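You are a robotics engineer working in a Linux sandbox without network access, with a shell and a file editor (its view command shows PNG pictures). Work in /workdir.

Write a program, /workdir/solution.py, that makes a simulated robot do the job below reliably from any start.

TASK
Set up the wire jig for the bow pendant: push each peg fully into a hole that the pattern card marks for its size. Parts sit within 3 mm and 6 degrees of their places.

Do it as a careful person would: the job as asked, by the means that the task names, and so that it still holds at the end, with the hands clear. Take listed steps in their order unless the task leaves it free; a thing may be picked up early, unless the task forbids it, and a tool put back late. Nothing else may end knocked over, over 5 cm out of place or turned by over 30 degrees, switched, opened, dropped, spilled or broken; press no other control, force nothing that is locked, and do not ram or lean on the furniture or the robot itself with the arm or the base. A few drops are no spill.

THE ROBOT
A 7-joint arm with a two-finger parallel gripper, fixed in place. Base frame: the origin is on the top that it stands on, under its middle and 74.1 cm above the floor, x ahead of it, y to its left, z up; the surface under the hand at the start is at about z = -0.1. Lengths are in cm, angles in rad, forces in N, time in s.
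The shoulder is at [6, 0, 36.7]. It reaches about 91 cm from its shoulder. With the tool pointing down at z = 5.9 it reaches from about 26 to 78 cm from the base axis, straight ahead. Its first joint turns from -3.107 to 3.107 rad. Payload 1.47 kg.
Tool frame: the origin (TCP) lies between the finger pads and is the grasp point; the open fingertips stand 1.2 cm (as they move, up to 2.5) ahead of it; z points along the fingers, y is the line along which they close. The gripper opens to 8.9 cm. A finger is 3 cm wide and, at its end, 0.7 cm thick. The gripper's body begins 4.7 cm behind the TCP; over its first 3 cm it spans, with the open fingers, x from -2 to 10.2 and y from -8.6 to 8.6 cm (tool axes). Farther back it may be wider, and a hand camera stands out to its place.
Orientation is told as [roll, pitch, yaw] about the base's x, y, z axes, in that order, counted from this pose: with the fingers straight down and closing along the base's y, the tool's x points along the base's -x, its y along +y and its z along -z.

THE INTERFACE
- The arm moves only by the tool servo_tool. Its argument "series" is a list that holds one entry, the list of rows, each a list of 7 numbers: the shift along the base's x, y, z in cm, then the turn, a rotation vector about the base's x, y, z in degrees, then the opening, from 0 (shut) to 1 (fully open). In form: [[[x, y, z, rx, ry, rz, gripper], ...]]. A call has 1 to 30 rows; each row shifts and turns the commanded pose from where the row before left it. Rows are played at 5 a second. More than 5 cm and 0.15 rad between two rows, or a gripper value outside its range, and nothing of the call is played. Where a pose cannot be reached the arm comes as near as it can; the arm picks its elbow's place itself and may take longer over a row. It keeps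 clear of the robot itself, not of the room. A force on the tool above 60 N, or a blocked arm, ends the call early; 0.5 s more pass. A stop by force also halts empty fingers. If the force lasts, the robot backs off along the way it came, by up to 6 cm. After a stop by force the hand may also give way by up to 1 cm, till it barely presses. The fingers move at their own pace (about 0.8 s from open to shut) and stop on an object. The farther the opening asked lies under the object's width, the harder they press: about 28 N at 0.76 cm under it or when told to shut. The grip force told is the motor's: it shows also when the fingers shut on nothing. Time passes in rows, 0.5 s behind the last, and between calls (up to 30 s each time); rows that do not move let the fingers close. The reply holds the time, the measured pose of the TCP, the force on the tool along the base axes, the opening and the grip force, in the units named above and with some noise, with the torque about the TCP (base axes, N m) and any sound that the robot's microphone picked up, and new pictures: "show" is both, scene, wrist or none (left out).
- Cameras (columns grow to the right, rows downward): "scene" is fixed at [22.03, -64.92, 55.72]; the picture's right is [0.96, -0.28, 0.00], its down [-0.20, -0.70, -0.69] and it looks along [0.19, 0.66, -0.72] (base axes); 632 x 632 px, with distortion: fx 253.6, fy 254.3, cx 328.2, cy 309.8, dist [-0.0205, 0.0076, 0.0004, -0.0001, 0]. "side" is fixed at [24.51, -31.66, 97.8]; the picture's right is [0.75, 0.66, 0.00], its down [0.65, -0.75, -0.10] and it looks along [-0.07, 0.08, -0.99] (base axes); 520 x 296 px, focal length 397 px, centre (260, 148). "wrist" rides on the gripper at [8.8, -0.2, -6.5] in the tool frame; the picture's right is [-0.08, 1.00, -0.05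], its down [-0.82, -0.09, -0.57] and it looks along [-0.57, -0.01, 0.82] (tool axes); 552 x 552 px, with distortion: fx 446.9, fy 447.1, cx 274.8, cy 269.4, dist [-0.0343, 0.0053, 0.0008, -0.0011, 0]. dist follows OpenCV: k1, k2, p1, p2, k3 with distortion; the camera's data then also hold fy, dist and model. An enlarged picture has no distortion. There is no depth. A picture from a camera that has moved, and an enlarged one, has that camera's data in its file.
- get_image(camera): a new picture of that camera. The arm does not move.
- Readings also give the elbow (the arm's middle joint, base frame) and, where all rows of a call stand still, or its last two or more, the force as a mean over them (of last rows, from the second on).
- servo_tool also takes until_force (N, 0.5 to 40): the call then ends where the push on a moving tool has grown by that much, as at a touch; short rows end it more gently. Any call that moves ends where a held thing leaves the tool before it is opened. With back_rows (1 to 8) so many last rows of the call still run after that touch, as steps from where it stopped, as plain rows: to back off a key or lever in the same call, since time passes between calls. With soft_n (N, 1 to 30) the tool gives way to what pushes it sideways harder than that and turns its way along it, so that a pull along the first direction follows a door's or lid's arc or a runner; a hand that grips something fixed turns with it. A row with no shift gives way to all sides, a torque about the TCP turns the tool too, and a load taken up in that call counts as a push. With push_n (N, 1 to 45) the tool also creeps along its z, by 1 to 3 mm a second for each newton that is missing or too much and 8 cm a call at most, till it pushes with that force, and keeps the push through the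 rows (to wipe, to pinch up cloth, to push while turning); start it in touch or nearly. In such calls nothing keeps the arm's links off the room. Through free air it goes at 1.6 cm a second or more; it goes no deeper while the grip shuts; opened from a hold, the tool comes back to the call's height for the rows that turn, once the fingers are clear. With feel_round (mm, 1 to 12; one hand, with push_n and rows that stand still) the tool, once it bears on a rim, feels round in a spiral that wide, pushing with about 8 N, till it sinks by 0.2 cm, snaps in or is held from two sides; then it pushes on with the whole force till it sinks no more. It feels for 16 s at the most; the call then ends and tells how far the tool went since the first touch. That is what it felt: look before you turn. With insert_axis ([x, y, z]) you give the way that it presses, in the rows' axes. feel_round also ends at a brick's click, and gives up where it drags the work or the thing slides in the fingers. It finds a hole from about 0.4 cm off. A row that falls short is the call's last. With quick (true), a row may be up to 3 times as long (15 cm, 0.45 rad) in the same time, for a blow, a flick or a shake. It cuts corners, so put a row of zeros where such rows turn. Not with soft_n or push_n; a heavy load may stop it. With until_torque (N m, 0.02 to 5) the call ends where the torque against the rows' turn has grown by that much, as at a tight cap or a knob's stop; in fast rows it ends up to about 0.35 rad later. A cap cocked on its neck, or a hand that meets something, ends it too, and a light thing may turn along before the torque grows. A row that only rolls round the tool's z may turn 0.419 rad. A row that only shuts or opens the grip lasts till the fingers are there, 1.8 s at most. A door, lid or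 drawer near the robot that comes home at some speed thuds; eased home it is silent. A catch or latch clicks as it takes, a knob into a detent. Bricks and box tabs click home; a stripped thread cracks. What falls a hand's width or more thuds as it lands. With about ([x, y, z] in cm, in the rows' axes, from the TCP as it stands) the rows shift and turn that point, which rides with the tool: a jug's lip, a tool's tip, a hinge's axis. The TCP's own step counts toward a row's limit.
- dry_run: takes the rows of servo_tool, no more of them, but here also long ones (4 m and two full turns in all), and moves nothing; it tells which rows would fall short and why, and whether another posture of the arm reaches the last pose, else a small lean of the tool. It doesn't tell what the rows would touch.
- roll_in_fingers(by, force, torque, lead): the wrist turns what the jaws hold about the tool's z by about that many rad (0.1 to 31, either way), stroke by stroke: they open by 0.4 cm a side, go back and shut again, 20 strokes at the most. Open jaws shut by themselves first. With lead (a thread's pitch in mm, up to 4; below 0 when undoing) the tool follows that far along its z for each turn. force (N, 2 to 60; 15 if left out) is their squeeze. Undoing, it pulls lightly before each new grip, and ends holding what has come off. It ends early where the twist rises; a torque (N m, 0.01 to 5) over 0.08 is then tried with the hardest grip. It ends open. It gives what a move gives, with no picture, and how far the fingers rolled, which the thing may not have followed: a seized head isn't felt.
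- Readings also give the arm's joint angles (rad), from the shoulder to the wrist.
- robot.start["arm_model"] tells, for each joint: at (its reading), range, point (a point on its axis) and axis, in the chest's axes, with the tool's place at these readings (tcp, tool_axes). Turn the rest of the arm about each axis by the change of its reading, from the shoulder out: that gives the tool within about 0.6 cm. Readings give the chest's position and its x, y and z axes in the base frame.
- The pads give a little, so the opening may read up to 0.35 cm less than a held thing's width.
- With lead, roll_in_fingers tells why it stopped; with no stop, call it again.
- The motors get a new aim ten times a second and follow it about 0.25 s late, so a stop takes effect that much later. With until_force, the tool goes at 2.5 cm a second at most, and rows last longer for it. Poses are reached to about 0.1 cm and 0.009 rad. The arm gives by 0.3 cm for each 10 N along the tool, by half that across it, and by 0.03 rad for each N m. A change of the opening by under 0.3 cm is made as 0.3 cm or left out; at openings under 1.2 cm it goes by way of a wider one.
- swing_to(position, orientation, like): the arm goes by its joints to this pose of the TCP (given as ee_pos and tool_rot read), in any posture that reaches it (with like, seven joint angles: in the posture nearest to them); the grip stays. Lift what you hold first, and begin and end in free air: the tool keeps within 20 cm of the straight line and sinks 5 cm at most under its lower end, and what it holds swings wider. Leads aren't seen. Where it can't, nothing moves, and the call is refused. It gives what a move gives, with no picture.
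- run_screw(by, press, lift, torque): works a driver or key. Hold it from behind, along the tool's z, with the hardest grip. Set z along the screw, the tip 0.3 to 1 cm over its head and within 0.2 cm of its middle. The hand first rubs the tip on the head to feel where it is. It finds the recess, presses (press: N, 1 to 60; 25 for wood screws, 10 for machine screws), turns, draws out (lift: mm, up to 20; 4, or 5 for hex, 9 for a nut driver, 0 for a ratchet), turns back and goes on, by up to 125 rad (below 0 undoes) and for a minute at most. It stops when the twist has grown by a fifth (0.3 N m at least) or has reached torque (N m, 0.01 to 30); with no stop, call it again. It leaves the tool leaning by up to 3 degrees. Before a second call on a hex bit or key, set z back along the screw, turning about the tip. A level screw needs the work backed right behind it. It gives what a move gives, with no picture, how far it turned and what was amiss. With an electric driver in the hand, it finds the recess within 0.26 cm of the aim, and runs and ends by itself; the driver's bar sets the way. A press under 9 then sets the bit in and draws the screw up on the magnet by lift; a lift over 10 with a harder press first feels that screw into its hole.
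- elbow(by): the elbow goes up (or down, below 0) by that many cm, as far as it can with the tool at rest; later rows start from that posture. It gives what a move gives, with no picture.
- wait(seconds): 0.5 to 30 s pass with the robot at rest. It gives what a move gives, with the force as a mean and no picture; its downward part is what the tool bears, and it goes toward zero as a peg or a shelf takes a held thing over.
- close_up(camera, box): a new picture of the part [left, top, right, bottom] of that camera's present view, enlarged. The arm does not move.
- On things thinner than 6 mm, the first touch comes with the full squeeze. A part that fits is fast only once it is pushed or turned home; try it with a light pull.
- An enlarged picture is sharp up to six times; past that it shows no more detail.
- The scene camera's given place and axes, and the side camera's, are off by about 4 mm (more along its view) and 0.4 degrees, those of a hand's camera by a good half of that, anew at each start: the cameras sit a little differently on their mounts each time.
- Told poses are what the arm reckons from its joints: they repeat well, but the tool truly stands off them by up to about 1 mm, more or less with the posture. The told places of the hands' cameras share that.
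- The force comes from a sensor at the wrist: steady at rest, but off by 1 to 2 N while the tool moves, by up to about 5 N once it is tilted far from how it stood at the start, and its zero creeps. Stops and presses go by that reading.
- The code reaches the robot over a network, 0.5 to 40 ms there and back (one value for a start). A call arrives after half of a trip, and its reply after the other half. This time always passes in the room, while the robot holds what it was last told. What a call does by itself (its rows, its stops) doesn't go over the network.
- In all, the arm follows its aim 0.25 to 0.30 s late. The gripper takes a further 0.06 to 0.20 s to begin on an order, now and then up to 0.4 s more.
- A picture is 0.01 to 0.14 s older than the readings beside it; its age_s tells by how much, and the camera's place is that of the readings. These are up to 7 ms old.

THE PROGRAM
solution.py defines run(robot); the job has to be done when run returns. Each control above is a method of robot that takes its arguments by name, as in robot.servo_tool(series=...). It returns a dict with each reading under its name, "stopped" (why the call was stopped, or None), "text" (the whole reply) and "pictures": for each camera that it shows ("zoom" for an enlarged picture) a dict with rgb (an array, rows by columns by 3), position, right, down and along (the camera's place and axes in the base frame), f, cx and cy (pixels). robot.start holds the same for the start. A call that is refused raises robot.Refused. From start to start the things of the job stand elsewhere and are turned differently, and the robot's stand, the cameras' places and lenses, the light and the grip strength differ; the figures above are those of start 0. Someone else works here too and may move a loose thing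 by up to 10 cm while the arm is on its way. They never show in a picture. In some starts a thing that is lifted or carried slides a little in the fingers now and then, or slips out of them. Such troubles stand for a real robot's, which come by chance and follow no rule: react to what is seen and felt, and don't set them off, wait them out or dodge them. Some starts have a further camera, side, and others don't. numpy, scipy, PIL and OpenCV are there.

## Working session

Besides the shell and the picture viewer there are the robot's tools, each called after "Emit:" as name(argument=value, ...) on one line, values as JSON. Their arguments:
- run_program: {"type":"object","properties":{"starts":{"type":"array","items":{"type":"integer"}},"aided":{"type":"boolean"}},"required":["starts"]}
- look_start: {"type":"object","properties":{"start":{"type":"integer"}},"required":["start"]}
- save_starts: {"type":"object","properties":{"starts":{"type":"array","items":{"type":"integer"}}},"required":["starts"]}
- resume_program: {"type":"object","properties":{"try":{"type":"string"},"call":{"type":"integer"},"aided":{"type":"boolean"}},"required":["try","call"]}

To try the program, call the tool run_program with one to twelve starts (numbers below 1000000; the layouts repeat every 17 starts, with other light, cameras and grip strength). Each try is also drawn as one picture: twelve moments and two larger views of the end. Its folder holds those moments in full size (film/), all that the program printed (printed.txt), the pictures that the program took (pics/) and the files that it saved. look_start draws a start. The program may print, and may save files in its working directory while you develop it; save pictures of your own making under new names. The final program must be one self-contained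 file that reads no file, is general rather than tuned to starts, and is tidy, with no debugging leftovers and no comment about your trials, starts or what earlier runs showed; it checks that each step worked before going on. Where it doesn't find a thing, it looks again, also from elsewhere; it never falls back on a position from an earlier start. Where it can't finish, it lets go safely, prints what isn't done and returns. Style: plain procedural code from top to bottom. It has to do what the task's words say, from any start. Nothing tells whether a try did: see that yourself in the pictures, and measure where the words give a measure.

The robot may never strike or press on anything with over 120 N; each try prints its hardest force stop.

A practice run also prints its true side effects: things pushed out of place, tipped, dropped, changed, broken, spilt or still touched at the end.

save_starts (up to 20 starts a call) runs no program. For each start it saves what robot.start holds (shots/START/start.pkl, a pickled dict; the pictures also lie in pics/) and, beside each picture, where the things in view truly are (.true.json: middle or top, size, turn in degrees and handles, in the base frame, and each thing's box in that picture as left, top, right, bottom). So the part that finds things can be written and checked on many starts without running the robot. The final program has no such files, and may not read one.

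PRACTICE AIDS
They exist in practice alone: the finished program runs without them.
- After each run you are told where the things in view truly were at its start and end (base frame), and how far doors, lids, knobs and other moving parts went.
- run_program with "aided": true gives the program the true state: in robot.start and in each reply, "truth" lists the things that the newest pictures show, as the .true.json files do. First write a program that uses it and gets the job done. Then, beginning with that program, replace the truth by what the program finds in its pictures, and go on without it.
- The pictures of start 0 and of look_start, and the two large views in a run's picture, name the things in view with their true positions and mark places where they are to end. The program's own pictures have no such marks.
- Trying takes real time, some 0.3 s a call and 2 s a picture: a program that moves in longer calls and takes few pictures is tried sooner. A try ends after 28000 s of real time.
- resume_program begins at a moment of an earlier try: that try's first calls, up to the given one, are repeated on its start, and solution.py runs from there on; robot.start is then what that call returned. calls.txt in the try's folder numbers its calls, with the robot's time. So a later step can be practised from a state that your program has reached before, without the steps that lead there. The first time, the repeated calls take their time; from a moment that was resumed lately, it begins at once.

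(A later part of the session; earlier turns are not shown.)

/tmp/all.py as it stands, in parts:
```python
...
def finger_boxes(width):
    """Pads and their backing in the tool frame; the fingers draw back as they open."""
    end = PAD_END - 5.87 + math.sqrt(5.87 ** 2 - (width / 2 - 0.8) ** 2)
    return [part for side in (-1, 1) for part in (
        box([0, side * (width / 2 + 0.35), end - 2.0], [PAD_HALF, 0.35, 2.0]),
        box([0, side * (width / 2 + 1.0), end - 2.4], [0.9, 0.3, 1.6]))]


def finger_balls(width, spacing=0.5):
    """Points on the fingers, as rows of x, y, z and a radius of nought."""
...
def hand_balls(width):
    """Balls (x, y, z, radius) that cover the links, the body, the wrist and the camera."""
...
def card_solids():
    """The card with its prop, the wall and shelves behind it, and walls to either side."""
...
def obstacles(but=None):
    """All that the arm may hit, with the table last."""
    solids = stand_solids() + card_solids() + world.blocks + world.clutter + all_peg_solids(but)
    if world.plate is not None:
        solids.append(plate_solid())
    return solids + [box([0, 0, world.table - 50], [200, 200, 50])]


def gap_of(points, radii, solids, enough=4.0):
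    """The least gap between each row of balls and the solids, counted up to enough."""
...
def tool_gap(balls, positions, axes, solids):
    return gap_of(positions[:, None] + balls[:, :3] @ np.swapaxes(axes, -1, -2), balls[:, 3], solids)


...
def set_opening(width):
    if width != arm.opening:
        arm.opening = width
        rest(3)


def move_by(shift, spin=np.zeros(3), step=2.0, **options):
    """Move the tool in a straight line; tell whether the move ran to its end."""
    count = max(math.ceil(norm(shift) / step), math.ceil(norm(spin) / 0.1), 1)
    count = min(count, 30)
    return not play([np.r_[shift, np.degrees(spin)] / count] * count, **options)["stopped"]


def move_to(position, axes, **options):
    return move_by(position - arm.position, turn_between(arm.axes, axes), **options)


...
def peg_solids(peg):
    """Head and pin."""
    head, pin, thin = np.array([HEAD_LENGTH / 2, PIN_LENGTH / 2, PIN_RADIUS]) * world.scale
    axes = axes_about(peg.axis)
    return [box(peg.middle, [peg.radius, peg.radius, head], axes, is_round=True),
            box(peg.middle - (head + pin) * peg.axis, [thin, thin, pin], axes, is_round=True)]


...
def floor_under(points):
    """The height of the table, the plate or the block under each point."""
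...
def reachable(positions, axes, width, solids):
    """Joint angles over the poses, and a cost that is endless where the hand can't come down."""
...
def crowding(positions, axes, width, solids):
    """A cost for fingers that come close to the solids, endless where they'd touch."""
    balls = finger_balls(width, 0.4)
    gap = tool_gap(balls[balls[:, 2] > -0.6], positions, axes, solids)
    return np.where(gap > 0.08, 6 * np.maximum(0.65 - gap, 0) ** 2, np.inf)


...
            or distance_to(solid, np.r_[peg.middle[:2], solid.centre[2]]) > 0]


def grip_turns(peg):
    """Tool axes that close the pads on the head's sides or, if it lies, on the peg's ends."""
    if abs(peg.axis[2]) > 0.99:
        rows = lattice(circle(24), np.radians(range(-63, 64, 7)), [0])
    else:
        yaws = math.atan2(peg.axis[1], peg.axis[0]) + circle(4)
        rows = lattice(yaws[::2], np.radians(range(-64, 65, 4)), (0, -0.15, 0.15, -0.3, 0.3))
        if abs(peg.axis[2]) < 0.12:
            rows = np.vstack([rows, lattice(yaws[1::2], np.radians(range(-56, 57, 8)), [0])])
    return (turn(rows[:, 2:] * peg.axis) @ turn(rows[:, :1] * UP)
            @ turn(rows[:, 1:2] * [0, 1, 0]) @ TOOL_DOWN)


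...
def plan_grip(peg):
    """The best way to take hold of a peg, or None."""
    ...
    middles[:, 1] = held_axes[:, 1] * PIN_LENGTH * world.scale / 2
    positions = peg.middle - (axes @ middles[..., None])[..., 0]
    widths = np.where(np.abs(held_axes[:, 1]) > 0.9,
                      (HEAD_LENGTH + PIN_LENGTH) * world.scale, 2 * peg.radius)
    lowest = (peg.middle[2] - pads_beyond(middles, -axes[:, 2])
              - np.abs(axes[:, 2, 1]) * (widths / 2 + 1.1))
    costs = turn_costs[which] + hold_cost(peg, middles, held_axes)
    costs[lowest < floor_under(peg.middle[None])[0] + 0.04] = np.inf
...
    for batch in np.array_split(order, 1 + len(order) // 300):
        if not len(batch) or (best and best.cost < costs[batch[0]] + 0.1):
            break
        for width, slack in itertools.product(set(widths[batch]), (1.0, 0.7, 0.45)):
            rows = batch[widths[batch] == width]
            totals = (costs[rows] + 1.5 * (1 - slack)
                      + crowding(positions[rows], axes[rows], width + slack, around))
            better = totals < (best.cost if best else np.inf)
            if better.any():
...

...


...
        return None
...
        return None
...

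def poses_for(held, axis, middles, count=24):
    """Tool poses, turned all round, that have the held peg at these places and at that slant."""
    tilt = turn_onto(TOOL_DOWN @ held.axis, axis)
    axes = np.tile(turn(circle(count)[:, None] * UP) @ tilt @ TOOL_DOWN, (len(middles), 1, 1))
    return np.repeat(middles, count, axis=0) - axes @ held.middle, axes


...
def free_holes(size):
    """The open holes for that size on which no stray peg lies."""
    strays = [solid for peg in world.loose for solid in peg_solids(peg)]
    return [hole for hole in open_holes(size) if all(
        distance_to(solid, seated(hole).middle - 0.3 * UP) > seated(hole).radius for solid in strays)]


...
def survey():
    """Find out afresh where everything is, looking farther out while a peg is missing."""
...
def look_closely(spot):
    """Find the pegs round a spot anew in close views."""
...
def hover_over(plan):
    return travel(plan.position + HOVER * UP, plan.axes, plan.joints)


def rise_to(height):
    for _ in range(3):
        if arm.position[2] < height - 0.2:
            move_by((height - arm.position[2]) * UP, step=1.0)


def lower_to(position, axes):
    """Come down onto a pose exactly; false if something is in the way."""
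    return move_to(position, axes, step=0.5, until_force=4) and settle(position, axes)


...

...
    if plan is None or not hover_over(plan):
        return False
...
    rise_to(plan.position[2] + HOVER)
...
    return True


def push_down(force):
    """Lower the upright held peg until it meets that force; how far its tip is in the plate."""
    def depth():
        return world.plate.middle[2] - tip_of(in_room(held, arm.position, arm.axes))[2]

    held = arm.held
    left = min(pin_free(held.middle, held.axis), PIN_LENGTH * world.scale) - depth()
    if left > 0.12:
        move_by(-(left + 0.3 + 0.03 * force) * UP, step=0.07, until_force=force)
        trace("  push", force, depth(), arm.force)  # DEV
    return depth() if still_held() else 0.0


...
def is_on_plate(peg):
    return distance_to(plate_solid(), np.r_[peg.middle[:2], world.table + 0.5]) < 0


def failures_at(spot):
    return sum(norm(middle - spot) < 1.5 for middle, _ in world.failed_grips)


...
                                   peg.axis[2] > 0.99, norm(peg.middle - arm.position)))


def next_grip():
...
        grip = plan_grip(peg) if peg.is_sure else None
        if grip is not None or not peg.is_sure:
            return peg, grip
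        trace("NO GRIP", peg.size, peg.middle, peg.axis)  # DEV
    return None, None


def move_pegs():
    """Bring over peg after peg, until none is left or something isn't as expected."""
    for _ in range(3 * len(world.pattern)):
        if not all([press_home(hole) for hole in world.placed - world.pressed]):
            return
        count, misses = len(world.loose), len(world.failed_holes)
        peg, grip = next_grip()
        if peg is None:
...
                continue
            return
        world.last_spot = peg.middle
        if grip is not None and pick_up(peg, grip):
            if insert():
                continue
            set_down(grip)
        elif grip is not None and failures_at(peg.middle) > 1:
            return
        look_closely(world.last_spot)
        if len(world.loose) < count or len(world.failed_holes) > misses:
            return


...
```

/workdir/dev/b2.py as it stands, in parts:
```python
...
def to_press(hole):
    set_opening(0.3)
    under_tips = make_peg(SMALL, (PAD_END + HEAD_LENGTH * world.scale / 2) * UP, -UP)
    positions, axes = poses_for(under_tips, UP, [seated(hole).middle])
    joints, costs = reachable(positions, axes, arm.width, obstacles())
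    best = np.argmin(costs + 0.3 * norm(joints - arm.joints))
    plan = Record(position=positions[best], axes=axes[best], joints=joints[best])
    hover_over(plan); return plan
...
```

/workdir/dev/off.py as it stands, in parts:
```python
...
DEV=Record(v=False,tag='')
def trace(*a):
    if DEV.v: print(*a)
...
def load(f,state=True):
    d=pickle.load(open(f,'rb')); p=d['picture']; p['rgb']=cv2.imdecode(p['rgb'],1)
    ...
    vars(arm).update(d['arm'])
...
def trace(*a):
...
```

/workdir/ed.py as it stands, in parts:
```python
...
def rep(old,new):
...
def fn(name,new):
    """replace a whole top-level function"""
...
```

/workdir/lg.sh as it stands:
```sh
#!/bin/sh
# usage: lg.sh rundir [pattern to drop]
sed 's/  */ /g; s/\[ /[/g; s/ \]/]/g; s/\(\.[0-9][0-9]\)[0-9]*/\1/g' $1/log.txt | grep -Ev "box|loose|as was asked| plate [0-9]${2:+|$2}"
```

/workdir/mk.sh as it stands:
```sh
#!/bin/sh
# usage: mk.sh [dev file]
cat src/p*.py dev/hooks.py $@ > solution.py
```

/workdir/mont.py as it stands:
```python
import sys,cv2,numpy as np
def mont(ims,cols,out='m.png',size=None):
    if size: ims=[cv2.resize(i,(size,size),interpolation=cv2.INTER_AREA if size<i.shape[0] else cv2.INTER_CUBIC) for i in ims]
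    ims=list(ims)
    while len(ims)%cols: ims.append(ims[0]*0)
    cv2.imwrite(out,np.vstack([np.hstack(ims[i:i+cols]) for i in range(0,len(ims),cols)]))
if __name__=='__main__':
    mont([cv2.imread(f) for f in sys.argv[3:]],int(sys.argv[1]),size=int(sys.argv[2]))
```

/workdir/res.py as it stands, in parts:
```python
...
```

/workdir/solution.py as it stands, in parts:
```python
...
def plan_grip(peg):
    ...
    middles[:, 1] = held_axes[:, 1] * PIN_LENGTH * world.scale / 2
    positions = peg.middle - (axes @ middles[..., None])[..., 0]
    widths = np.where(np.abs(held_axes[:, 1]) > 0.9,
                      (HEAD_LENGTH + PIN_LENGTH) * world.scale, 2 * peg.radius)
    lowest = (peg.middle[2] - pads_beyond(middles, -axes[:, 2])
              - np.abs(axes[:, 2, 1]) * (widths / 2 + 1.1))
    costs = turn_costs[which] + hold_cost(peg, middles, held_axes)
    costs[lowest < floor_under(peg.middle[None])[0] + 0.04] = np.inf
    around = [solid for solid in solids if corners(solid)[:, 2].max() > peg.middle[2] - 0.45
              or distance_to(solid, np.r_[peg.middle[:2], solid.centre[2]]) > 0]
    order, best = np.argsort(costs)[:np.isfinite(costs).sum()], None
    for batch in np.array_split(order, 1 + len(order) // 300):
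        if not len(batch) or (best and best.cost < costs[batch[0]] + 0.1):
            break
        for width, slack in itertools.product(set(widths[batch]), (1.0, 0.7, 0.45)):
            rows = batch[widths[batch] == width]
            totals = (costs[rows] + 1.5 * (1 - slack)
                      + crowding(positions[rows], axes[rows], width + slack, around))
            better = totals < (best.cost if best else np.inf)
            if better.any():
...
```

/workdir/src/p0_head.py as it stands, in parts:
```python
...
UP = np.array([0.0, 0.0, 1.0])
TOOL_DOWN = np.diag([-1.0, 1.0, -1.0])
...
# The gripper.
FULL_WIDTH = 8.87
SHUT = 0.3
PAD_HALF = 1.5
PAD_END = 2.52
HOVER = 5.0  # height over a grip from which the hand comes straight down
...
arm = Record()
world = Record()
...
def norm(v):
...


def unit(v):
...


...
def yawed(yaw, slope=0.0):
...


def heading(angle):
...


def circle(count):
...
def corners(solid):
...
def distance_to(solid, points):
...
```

```bash
cd /workdir && python3 - <<'EOF'
from ed import *
rep('''    around = [solid for solid in solids if corners(solid)[:, 2].max() > peg.middle[2] - 0.45
              or distance_to(solid, np.r_[peg.middle[:2], solid.centre[2]]) > 0]
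    order, best = np.argsort(costs)[:np.isfinite(costs).sum()], None
''','''    order, around, best = np.argsort(costs)[:np.isfinite(costs).sum()], solids_round(peg), None
''')
rep('''def grip_turns(peg):''','''def solids_round(peg):
    """All solids but the peg and the floor under it."""
    return [solid for solid in obstacles(but=peg) if corners(solid)[:, 2].max() > peg.middle[2] - 0.45
            or distance_to(solid, np.r_[peg.middle[:2], solid.centre[2]]) > 0]


def grip_turns(peg):''')
rep('''def poses_for(held, axis''','''def pushing_poses(peg, balls):
    """Poses in which the shut fingers would be in a peg's place and clear of all else."""
    rows = world.dice.uniform(-1, 1, (20000, 5)) * [math.pi, 1.1, 0.85, 2.0, 2.0]
    axes = Rotation.from_euler("ZYX", rows[:, :3]).as_matrix() @ TOOL_DOWN
    heights = floor_under(peg.middle[None]) + 0.15 - (axes[:, 2] @ balls[:, :3].T).min(1)
    positions = np.column_stack([peg.middle[:2] + rows[:, 3:] - PAD_END * axes[:, :2, 2], heights])
    fit = np.flatnonzero(tool_gap(hand_balls(SHUT), positions, axes, obstacles(but=peg)) > 0.5)[:3000]
    fit = fit[tool_gap(balls, positions[fit], axes[fit], peg_solids(peg)) < -0.25]
    fit = fit[tool_gap(balls, positions[fit], axes[fit], solids_round(peg)) > 0.3]
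    return positions[fit], axes[fit]


def plan_nudge(peg):
    """A level stroke of the shut fingers that pushes a boxed-in peg into the open, or None."""
    balls, solids, around = finger_balls(SHUT), obstacles(but=peg), solids_round(peg)
    positions, axes = pushing_poses(peg, balls)
    shifts = np.vstack([length * heading(circle(60)) for length in (2, 3.5, 5, 7)])
    paths = peg.middle + np.linspace(0, 1, 8)[:, None] * shifts[:, None]
    shifts = shifts[(gap_of(paths, 0.0, around) > gap_of(paths[:, :1], 0.0, around, 1.5) - 0.1)
                    & (np.ptp(floor_under(paths), axis=1) == 0)]
    if not len(axes) or not len(shifts):
        return None
    which, shifts = world.dice.integers(len(axes), size=3000), world.dice.choice(shifts, 3000)
    starts = positions[which] - world.dice.uniform(1.5, 5, (3000, 1)) * unit(shifts)
    axes, goals = axes[which], (peg.middle + shifts)[:, None]
    run_ups = tool_gap(balls, starts, axes, peg_solids(peg))
    strokes = shifts + run_ups[:, None] * unit(shifts)
    costs = (norm(axes[:, :2, 2]) + 0.1 * norm(strokes) + 0.1 * norm(goals[:, 0] - world.plate.middle)
             - gap_of(goals, 0.0, around, 3.0) - gap_of(goals + 5 * UP, 0.0, around, 6.0))
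    for share in np.linspace(0, 1, 6):
        costs += crowding(starts + share * strokes, axes, SHUT, around)
    fit = np.flatnonzero(np.isfinite(costs) & (run_ups > 0.3))
    joints, reach = reachable(starts[fit], axes[fit], SHUT, solids)
    end_joints, end_reach = reachable(starts[fit] + strokes[fit], axes[fit], SHUT, solids)
    costs = np.where(norm(end_joints - joints) < 1, costs[fit] + reach + end_reach, np.inf)
    trace("  nudges", len(positions), len(fit), np.isfinite(costs).sum())  # DEV
    if np.isinf(costs).all():
        return None
    best = fit[np.argmin(costs)]
    return Record(position=starts[best], axes=axes[best], joints=joints[np.argmin(costs)],
                  stroke=strokes[best])


def poses_for(held, axis''')
rep("FULL_WIDTH = 8.87\n","FULL_WIDTH = 8.87\nSHUT = 0.3\n")
rep("    set_opening(0.3)\n","    set_opening(SHUT)\n")
rep('''def push_down(force):''','''def nudge(peg):
    """Push a peg that can't be gripped to where there is more room; tell whether it was tried."""
    plan = plan_nudge(peg)
    set_opening(SHUT)
    trace("NUDGE", peg.middle, plan)  # DEV
    if plan is None or not hover_over(plan):
        return False
    if lower_to(plan.position + UP, plan.axes):
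        move_to(plan.position, plan.axes, step=0.2, until_force=3)
        move_by(plan.stroke, step=0.3, until_force=4)
    rise_to(plan.position[2] + HOVER)
    look_closely(peg.middle + 0.4 * plan.stroke)
    return True


def push_down(force):''')
fn('next_grip','''def needed_pegs():
    """The pegs that are still to be moved; fallen ones first, while there is room."""
    return sorted((peg for peg in world.loose if free_holes(peg.size) or is_on_plate(peg)),
                  key=lambda peg: (failures_at(peg.middle), not is_on_plate(peg),
                                   peg.axis[2] > 0.99, norm(peg.middle - arm.position)))


def next_grip():
    """The next peg with a grip on it, or without one if it has to be looked at first."""
    for peg in needed_pegs():
        grip = plan_grip(peg) if peg.is_sure else None
        if grip is not None or not peg.is_sure:
            return peg, grip
        trace("NO GRIP", peg.size, peg.middle, peg.axis)  # DEV
    return None, None
''')
rep('''        if peg is None:
            return
        world.last_spot''','''        if peg is None:
            if any(nudge(peg) for peg in needed_pegs()):
                continue
            return
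        world.last_spot''')
EOF
cat > t2.py <<'EOF'
exec(open('dev/off.py').read()); DEV.v=True
s=load('runs/020_start16/k/060.pkl'); world.failed_grips=[]; arm.held=None
p=[p for p in world.loose if p.middle[0]>39][0]; P=p.middle.copy(); R=yawed(world.card.yaw)
for dx,dy in [(0,0),(-0.55,0),(-0.55,5),(-0.55,10)]:
    p.middle=P+R@[dx,dy,0]
    if dx: p.axis=-R[:,1]
    t=time.time(); n=plan_nudge(p); print(distance_to(card_solids()[0],p.middle),time.time()-t,n and (n.position,n.axes[:,2]@R,n.axes[:,1]@R,n.stroke@R,n.joints))
    if n:
        p.middle=p.middle+n.stroke*0.85; g=plan_grip(p); print('  then',g and g.cost)
EOF
export OMP_NUM_THREADS=1 OPENBLAS_NUM_THREADS=1; python3 t2.py | sed 's/array//g; s/np.float64//g; s/  */ /g'
```

```text
 nudges 34 268 119
1.0540340676620126 2.237656593322754 (([ 42.9 , -47.78, 2.24]), ([-0.54, 0.32, -0.78]), ([-0.66, 0.42, 0.63]), ([ 0.05, -7.69, 0. ]), ([-1.17, 1.08, 0.07, 1.19, 0.55, 1.27, 2.41]))
 then 7.694212158102503
 nudges 3 264 96
0.5040340676620154 2.254913806915283 (([ 42.07, -46.74, 2.42]), ([-0.62, 0.63, -0.47]), ([ 0.79, 0.51, -0.35]), ([ 0.83, -7.38, 0. ]), ([-1.33, 1.14, 0.12, 1.27, 0.9 , 1.37, -2.01]))
 then 5.3010221385900556
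0.5040340676620119 0.27820897102355957 None
0.5040340676620119 0.23292899131774902 None
```

```bash
cd /workdir && python3 - <<'EOF'
from ed import *
rep("(20000, 5))","(80000, 5))")
rep("(axes[:, 2] @ balls[:, :3].T).min(1)","(axes[:, 2] @ ends.T).min(1)")
rep('''    heights = floor_under(peg.middle[None]) + 0.15''','''    ends = np.vstack([corners(part) for part in finger_boxes(SHUT)])
    heights = floor_under(peg.middle[None]) + 0.15''')
EOF
cat > dev/b3.py <<'EOF'
def body():
    for i in range(2):
        survey()
        if len(world.pressed)==12: break
        move_pegs()
EOF
export OMP_NUM_THREADS=1 OPENBLAS_NUM_THREADS=1; python3 res.py runs/020_start16 61 dev/b3.py;  for s in 0 11; do echo == $s; ./lg.sh runs/020_start$s "press|way" | grep -B44 -A2 "INSERT FAILED" | sed -n '/PICK/,$p' | cut -c1-150 | awk '{printf "%s | ", $0} END {print ""}'; done;  ./lg.sh runs/020_start10 | grep -B8 -A8 "limit" | cut -c1-150
```

```text
call 617 survey
== 0
[52] PICK 0 [20.9 8.94 2.76] [0. 0. 1.] cost 1.04 seat [1. 0. 2.14] [-0.47 0. -0.88] [0.37 -0.03 0.01 2.89 0.25 0.76 0.15] | [53] glimpse 0.72 0.73 [0.06 0. 0.] err [-0. 0.04 0.12] tilt 0/0 | [53] down [-0.09 -0.08 0.] err [-0. 0.01 0.09] tilt 0/0 | [54] held 0.71 [0.01 -0.04 0. 0.] 0.74 [0.01 -0.04 0. 0.] | [54] over D1 err [0.07 -0. 0.06] tilt 0/1 [-0.33 0.12 0.02 2.7 0.14 0.81 0.1] | [54] push 3.5 0.11 [-1.2 -0.2 1.5] | [54] push 6 0.14 [-1.1 0. 1.7] | [54] push 6 0.14 [-1.2 0.5 1.9] | [54] push 3.5 -0.05 [-0.8 -0.5 1.3] | [55] held 0.63 [0. 0.04 0. 0.] 0.68 [-0.01 0.02 0. 0.03] | [55] ON PLATE -0.02 err [0.04 -0.04 0.01] tilt 0/1 | [55] push 3.5 0.15 [-1.2 -0.2 1.8] | [55] push 6 0.15 [-1.1 -0.2 1.9] | [55] push 6 0.16 [-0.9 0. 2.] | [55] push 3.5 0.1 [-1. -0.9 1.7] | [55] push 6 0.15 [-0.7 -3.2 2.] | [55] push 6 0.15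 [-0.7 -1. 1.6] | [55] push 3.5 -0.0 [-1.2 -0.1 1.8] | [55] push 3.5 0.01 [-1. 0.3 1.4] | [55] push 3.5 -0.0 [-1.2 -0.1 1.7] | [55] push 3.5 -0.02 [-0.8 -0.6 1.5] | [56] held 0.67 [-0.01 0. 0. 0.] 0.72 [-0.03 -0.02 0. 0.03] | [56] ON PLATE -0.0 err [-0.03 0.03 0.01] tilt 0/1 | [56] push 3.5 0.16 [-3.4 -0.2 2.5] | [56] push 6 0.16 [-1.9 -0.3 1.9] | [56] push 6 0.16 [-2.3 -0.6 1.9] | [56] PRESSED True -0.1 16.32 28.44 [-0.1 0.2 -0.71] | [56] STOP stopped in row 2: the held thing left the tool; the commanded pose is now the measured one | [56] PICK 1 [26.41 13.08 1.88] [0. 0. 1.] cost 1.16 seat [-0.4 0. 2.42] [-0.24 0. -0.97] [0.68 0.01 -0.01 2.88 -0.45 0.45 -0.47] | [57] glimpse 0.72 1.0 [0. 0. -0.1] err [0.01 -0.02 0.14] tilt 0/0 | [57] down [-0.01 0. -0.02] err [0.01 0. 0.09] tilt 0/0 | [58] held 0.67 [-0.03 0. 0. 0.] 0.68 [-0.03 -0.02 0. -0.03] | [58] over D3 err [0.01 -0.03 0.13] tilt 1/0 [-0.08 -0.02 -0.23 2.89 -0.4 0.49 -0.46] | [58] push 3.5 0.8 [-0.1 -0.7 0.9] | [58] PRESSED True -0.12 12 21.4 [-0.1 0.1 -0.05] | [58] STOP stopped in row 2: the held thing left the tool; the commanded pose is now the measured one | [58] PICK 0 [19.59 -38.52 1.84] [-0. 0. 1.] cost 1.8 seat [-0. -0. 2.77] [0.24 0. -0.97] [-1.38 0.29 0.1 2.5 0.63 0.36 -1.88] | [59] glimpse 0.7 0.83 [-0.06 -0.04 0.] err [-0.01 -0.02 0.1] tilt 0/0 | [59] down [0.01 0.08 -0.05] err [-0.01 -0.04 0.1] tilt 0/0 | [60] held 0.61 [0.01 -0.04 0. 0.] 0.64 [0.04 -0.02 -0.15 0.02] | [60] over A7 err [-0.04 -0.06 0.18] tilt 0/1 [-0.44 0.14 -0.05 2.65 -0.52 0.47 2.35] | [60] push 3.5 0.05 [-0.4 -0.4 0.5] | [60] STOP stopped in row 1: the held thing left the tool; the commanded pose is now the measured one | [60] LOST 0.4 [35.05 -16.77 6.48] | [60] INSERT FAILED | [66] survey placed 6 6 | [78] PICK 0 [33.8 -18.03 3.22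] [0. 0. 1.] cost 0.1 seat [0. 0. 2.] [0. 0. -1.] [-0.57 0.1 0. 2.75 -0. 0.3 -1.36] | 
== 11
[33] PICK 2 [43.09 -29.83 1.06] [0.68 0.21 0.7] cost 2.89 seat [-0.4 -0. 2.7] [-0.61 0. -0.79] [-0.62 0.5 -0.02 2.13 -0.18 0.6 2.36] | [34] glimpse 0.7 1.0 [-0.04 -0.04 0.06] err [-0.01 -0.02 0.05] tilt 46/45 | [34] down [0.03 -0.04 -0.02] err [-0.01 -0.04 0.03] tilt 46/45 | [35] held 0.66 [-0.01 -0.04 0. 0.] 0.75 [-0.01 -0.04 0. -0.05] | [35] over B2 err [0.01 0.07 -0.04] tilt 1/1 [-0.57 0.36 0.02 2.41 0.35 0.99 0.22] | [35] push 3.5 0.17 [0. -0.2 0.1] | [35] push 6 0.82 [0.5 -0.1 -0.1] | [35] PRESSED True -0.11 12 25.15 [-0.04 0.03 -0.1] | [35] STOP stopped in row 2: the held thing left the tool; the commanded pose is now the measured one | [35] PICK 0 [26.42 0.3 1.46] [0. 0. 1.] cost 1.27 seat [-1. -0. 2.07] [0.24 0. -0.97] [0.73 0.25 -0.2 2.75 2.42 -0.28 -0.58] | [36] glimpse 0.78 1.0 [0. 0.1 -0.04] err [0.02 0. 0.03] tilt 0/0 | [36] down [-0.03 0.01 0.02] err [0.05 0.03 0.05] tilt 0/0 | [37] held 0.67 [-0.04 -0.04 0. 0.] 0.68 [-0.04 -0.04 0. 0.02] | [37] over A7 err [0.01 0.03 0.] tilt 1/1 [-0.73 0.14 0.17 2.74 0.91 0.24 -1.98] | [37] push 3.5 -0.01 [-0.7 -0.3 0.6] | [37] push 3.5 -0.08 [0.3 -0.6 0.2] | [38] held 0.65 [-0.01 0. 0. 0.] 0.66 [-0.03 0. 0. -0.02] | [38] ON PLATE -0.03 err [-0.03 0.02 0.04] tilt 2/1 | [38] push 3.5 0.13 [-0.4 -0.8 -0.1] | [38] push 6 0.14 [-1. -0.4 1.7] | [38] push 6 0.14 [0.4 -1. -0.9] | [38] push 3.5 0.07 [0.2 -0.5 -0.1] | [38] push 6 0.14 [0. 0.3 0.7] | [38] push 6 0.15 [0.5 -0.1 -0.7] | [38] push 3.5 -0.04 [-0.1 -0.5 -0.1] | [38] push 3.5 0.07 [-0.5 -0.4 0.6] | [38] push 6 0.07 [0.1 -0.5 -0.8] | [38] push 6 0.08 [0.3 -0.6 -0.6] | [38] push 3.5 -0.06 [0.1 -0.5 -0.3] | [38] push 3.5 -0.06 [0.1 -0.7 0.3] | [39] held 0.68 [0. 0. 0. 0.] 0.73 [0.01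 0. -0.15 0.02] | [39] ON PLATE 0.0 err [0.01 0.01 0.04] tilt 1/0 | [39] push 3.5 0.13 [0.4 -0.4 -0.3] | [39] push 6 0.14 [-0.9 -0.2 0.8] | [39] push 6 0.15 [-0.5 -0.4 0.4] | [39] push 3.5 -0.05 [0.1 -0.6 0.7] | [39] push 3.5 -0.03 [-0.2 -0.7 0.4] | [39] push 3.5 -0.03 [0.4 -0.2 0.] | [39] push 3.5 -0.02 [0. -0.5 -0.2] | [39] push 3.5 -0.04 [0.2 -0.4 0.7] | [39] push 3.5 0.11 [0.5 -1. 0.4] | [39] push 6 0.11 [0.5 -0.7 0.9] | [39] push 6 0.09 [0.7 -0.8 1.] | [39] INSERT FAILED | [39] set down 101 [12.95 -29.82 1.43] [-0. -0. 1.] 1.41 0.06 | [45] survey placed 2 2 | 
[37] PICK 0 [40.37 -51.53 1.14] [0. 0. 1.] cost 0.53 seat [0.8 0. 2.07] [0. 0. -1.] [-0.97 0.85 -0. 1.53 -0. 0.77 2.17]
[38] glimpse 0.76 1.0 [0.04 0.04 0.] err [-0.03 -0.13 0.12] tilt 0/0
[38] down [-0.01 -0.01 0.04] err [-0.03 -0.11 0.14] tilt 0/0
[38] way [array([26., -26., 12.]), array([26., -26., 9.])]
[39] held 0.58 [0. 0. 0. 0.] 0.61 [-0.03 0.02 0. -0.03]
[39] over E4 err [0.08 -0.06 0.07] tilt 0/0 [-0.89 0.14 -0.01 2.75 -0.03 0.25 -0.86]
[39] push 3.5 0.19 [0.4 -0.5 0.3]
[39] push 6 0.83 [0.5 -0.8 0.7]
[39] STOP stopped in row 4: the force on the tool passed its limit at 60 N (the readings are from after the stop); the commanded pose is now the measu
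[39] press -0.1 [-0.41 -1.16 5.35] [-0.05 -0.01 -0.05]
[39] press -0.1 [0.1 -1.59 7.55] [-0.05 -0.01 -0.05]
[39] press -0.13 [-1.05 -0.25 13.37] [-0.05 0. -0.08]
[39] press -0.13 [0.54 0.18 17.45] [-0.06 0.01 -0.08]
[39] press -0.13 [-0.56 1.58 23.27] [-0.06 0.01 -0.08]
[39] PRESSED True -0.13 12 23.27 [-0.06 0.01 -0.08]
[39] STOP stopped in row 2: the held thing left the tool; the commanded pose is now the measured one
[39] PICK 1 [34.93 -1.42 1.08] [-0. 0. 1.] cost 0.3 seat [-0.6 0. 2.07] [0. 0. -1.] [-0.03 0.1 -0. 2.88 -0. 0.16 -1.6]
```

```bash
cd /workdir && ls && wc -l src/*.py && cat mk.sh && cat dev/b3.py
```

```text
__pycache__
bak
dev
dump.py
ed.py
fin.py
lg.sh
m.png
m2.png
m_scene.png
m_wrist.png
mk.sh
mont.py
pics
res.py
runs
shots
solution.py
src
start0
sum.py
t.py
t2.py
t3.py
t4.py
  142 src/p0_head.py
  275 src/p1_arm.py
  119 src/p2_cam.py
  215 src/p3_grid.py
   73 src/p4_jig.py
  340 src/p5_see.py
  247 src/p6_plan.py
  108 src/p7_survey.py
  348 src/p8_act.py
 1867 total
#!/bin/sh
# usage: mk.sh [dev file]
cat src/p*.py dev/hooks.py $@ > solution.py
def body():
    for i in range(2):
        survey()
        if len(world.pressed)==12: break
        move_pegs()
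```

Emit:
resume_program(try="020_start16", call=617, aided=true)

```text
start 16: the program ran to its end; ended at 1325 s after 122 calls; force stops 0; side effects: none; picture: runs/021_start16/film.png
truly, at the start (base frame, cm): wire jig plate middle [22.4, -19.4, 0.4], turned -101.0 degrees; small peg middle [31.4, 8.1, 0.2], turned -10.0 degrees; medium peg middle [35.1, 3.3, 1.0], turned -91.0 degrees; small peg middle [30.0, -6.3, 0.2], turned 176.0 degrees; large peg middle [20.8, 7.3, 1.0], turned -87.0 degrees; small peg middle [26.6, 6.6, 1.0], turned -77.0 degrees; medium peg middle [33.8, -5.5, 1.0], turned 148.0 degrees; medium peg middle [22.9, -48.1, 1.0], turned -54.0 degrees; small peg middle [16.3, -34.3, 1.0], turned -127.0 degrees; large peg middle [29.5, -35.5, 1.0], turned 127.0 degrees; small peg middle [31.0, -39.6, 1.0], turned 87.0 degrees; medium peg middle [8.0, -43.8, 0.4], turned 85.0 degrees; small peg middle [40.2, -45.3, 0.2], turned 75.0 degrees; right peg block middle [19.7, -41.2, 0.5], turned -95.0 degrees; pattern card middle [45.5, -23.4, 12.8], turned -96.0 degrees; left peg block middle [23.5, 0.7, 0.5], turned -95.0 degrees
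truly, at the end (base frame, cm): wire jig plate middle [22.4, -19.4, 0.4], turned -101.0 degrees; small peg middle [18.5, -27.8, 1.8], turned 170.0 degrees; medium peg middle [19.4, -23.3, 1.8], turned -151.0 degrees; small peg middle [17.6, -20.7, 1.8], turned -72.0 degrees; large peg middle [25.9, -13.2, 1.8], turned -131.0 degrees; small peg middle [18.4, -16.3, 1.8], turned -92.0 degrees; medium peg middle [26.8, -20.2, 1.8], turned 103.0 degrees; medium peg middle [21.1, -14.5, 1.8], turned 66.0 degrees; small peg middle [27.7, -15.8, 1.8], turned 144.0 degrees; large peg middle [23.4, -26.4, 1.8], turned 97.0 degrees; small peg middle [26.0, -24.6, 1.8], turned 101.0 degrees; medium peg middle [22.4, -19.4, 1.8], turned -36.0 degrees; small peg middle [21.9, -10.1, 1.8], turned 96.0 degrees; pattern card middle [45.5, -23.4, 12.8], turned -96.0 degrees; left peg block middle [23.4, 0.7, 0.5], turned -95.0 degrees; brooch back middle [31.5, 17.7, 3.0], turned -63.0 degrees
```

```bash
cd /workdir && ./mk.sh && cat runs/021_start16/log.txt | head -100; cat runs/021_start16/printed.txt | tail -5
```

```text
[1]   plate 34 45 0.35 [ 0. -0.  0.]
[3]   plate 96 135 0.54 [0.02 0.03 0.  ]
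[3] survey placed 11 11
[6]   way [array([22., 22., 24.]), array([30., 20., 20.])]
[9]   way [array([36.,  2., 23.]), array([ 35., -29.,  20.])]
[15] box [23.43  0.73  0.16] [20.    9.9   1.85] 0.43 0.86 6.8
[15] box [ 19.75 -41.2    0.25] [19.89  9.85  1.84] 0.41 0.89 6.3
[15] box [24.45 10.65  0.13] [20.3  10.05  1.87] 0.17 0.35 5.0
[15] box [19.72 15.88  0.19] [19.66  9.73  1.82] 0.16 0.38 4.1
[15] box [33.82 13.53  1.09] [18.49  9.15  1.71] 0.16 0.37 4.0
[15] box [27.03 15.65  1.05] [18.62  9.22  1.72] 0.15 0.37 4.3
[15] box [31.46 17.73  0.58] [8.84 8.84 2.65] 0.3 0.85 4.4
[15] box [19.57 11.43  0.61] [9.86 9.86 2.96] 0.15 0.23 4.4
[15] boxes [array([23.43,  0.73,  0.16]), array([ 19.75, -41.2 ,   0.25]), array([31.46, 17.73,  0.58])]
[15]   loose 0 [ 39.7  -45.19   0.17] [-0.97  0.26  0.  ] 0.8 2.0
[16]   way [array([ 33., -41.,  16.]), array([ 35., -46.,  18.])]
[17]   way [array([ 34., -44.,  22.]), array([ 36., -48.,  16.]), array([ 36., -49.,  13.])]
[18]   loose 0 [ 39.73 -45.15   0.23] [-0.97  0.26  0.  ] 0.74 3.0
[18] NO GRIP 0 [ 39.73 -45.15   0.23] [-0.97  0.26  0.  ]
[18]   nudges 119 227 94
[18] NUDGE [ 39.73 -45.15   0.23] namespace(position=array([ 42.09, -47.46,   2.23]), axes=array([[ 0.43, -0.65,  0.62],
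       [-0.89, -0.21,  0.4 ],
       [-0.13, -0.73, -0.67]]), joints=array([-1.27,  0.97,  0.12,  1.49,  0.85,  1.07, -0.58]), stroke=array([-7.32, -0.77,  0.  ]))
[18]   way [array([ 43., -50.,  13.]), array([ 42., -47.,   7.])]
[19]   way [array([ 33., -47.,  17.]), array([ 36., -48.,  20.]), array([ 39., -46.,  14.])]
[20]   way [array([ 35., -49.,  25.]), array([ 36., -51.,  13.])]
[21]   loose 0 [ 33.42 -45.8    0.23] [-0.82  0.58  0.  ] 0.74 3.0
[21] PICK 0 [ 33.42 -45.8    0.23] [-0.82  0.58  0.  ] cost 7.56 seat [0.   0.46 1.93] [0. 1. 0.] [-1.03  0.64 -0.    1.95 -0.    0.55  1.16]
[21]   way [array([ 34., -47.,  10.]), array([ 34., -46.,   7.])]
[22]   glimpse 0.78 1.0 [ 0.    0.   -0.14] err [-0.01 -0.07  0.03] tilt 90/90
[22]   down [-0.03 -0.04  0.05] err [-0.01 -0.09 -0.05] tilt 90/90
[22]   no insertion False
[22]   set down 93 [ 32.23 -53.8    0.2 ] [-1.  0.  0.] 1.97 0.51
[22]   way [array([ 33., -47.,  10.]), array([ 33., -54.,   7.])]
[22] STOP stopped in row 17: the force on the tool changed by as much as was asked; the commanded pose now lies on the row's line, as far along as the tool got
[25]   loose 0 [ 32.18 -53.73   0.23] [-1.  0.  0.] 0.76 3.0
[25] PICK 0 [ 32.18 -53.73   0.23] [-1.  0.  0.] cost 3.15 seat [-0.6  -0.    2.84] [-0.56  0.   -0.83] [-1.57  0.87  0.18  1.75  1.24  0.9  -2.47]
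[26]   glimpse 0.84 1.0 [ 0.1  -0.04 -0.06] err [ 0.03 -0.03  0.03] tilt 90/90
[26]   down [ 0.01  0.08 -0.07] err [ 0.08 -0.04  0.05] tilt 90/90
[26]   way [array([ 29., -50.,  13.]), array([23., -9., 15.]), array([ 24., -10.,   9.])]
[27]   held 0.7 [0.1  0.08 0.   0.  ] 0.72 [ 0.1   0.1   0.15 -0.06]
[27]   over D1 err [ 0.1   0.03 -0.08] tilt 0/2 [-0.25  0.14 -0.01  2.74 -0.38  0.83 -0.18]
[27]   plate 11 39 1.16 [0.03 0.19 0.  ]
[27] STOP stopped in row 24: the force on the tool changed by as much as was asked; the commanded pose now lies on the row's line, as far along as the tool got
[27]   push 3.5 1.03 [-0.5 -0.1  1.7]
[27] NO PRESS POSE
[28]   plate 33 45 0.53 [-0. -0.  0.]
[30]   plate 94 135 0.38 [ 0.01 -0.01  0.  ]
[30] survey placed 12 11
[30] NO PRESS POSE
```

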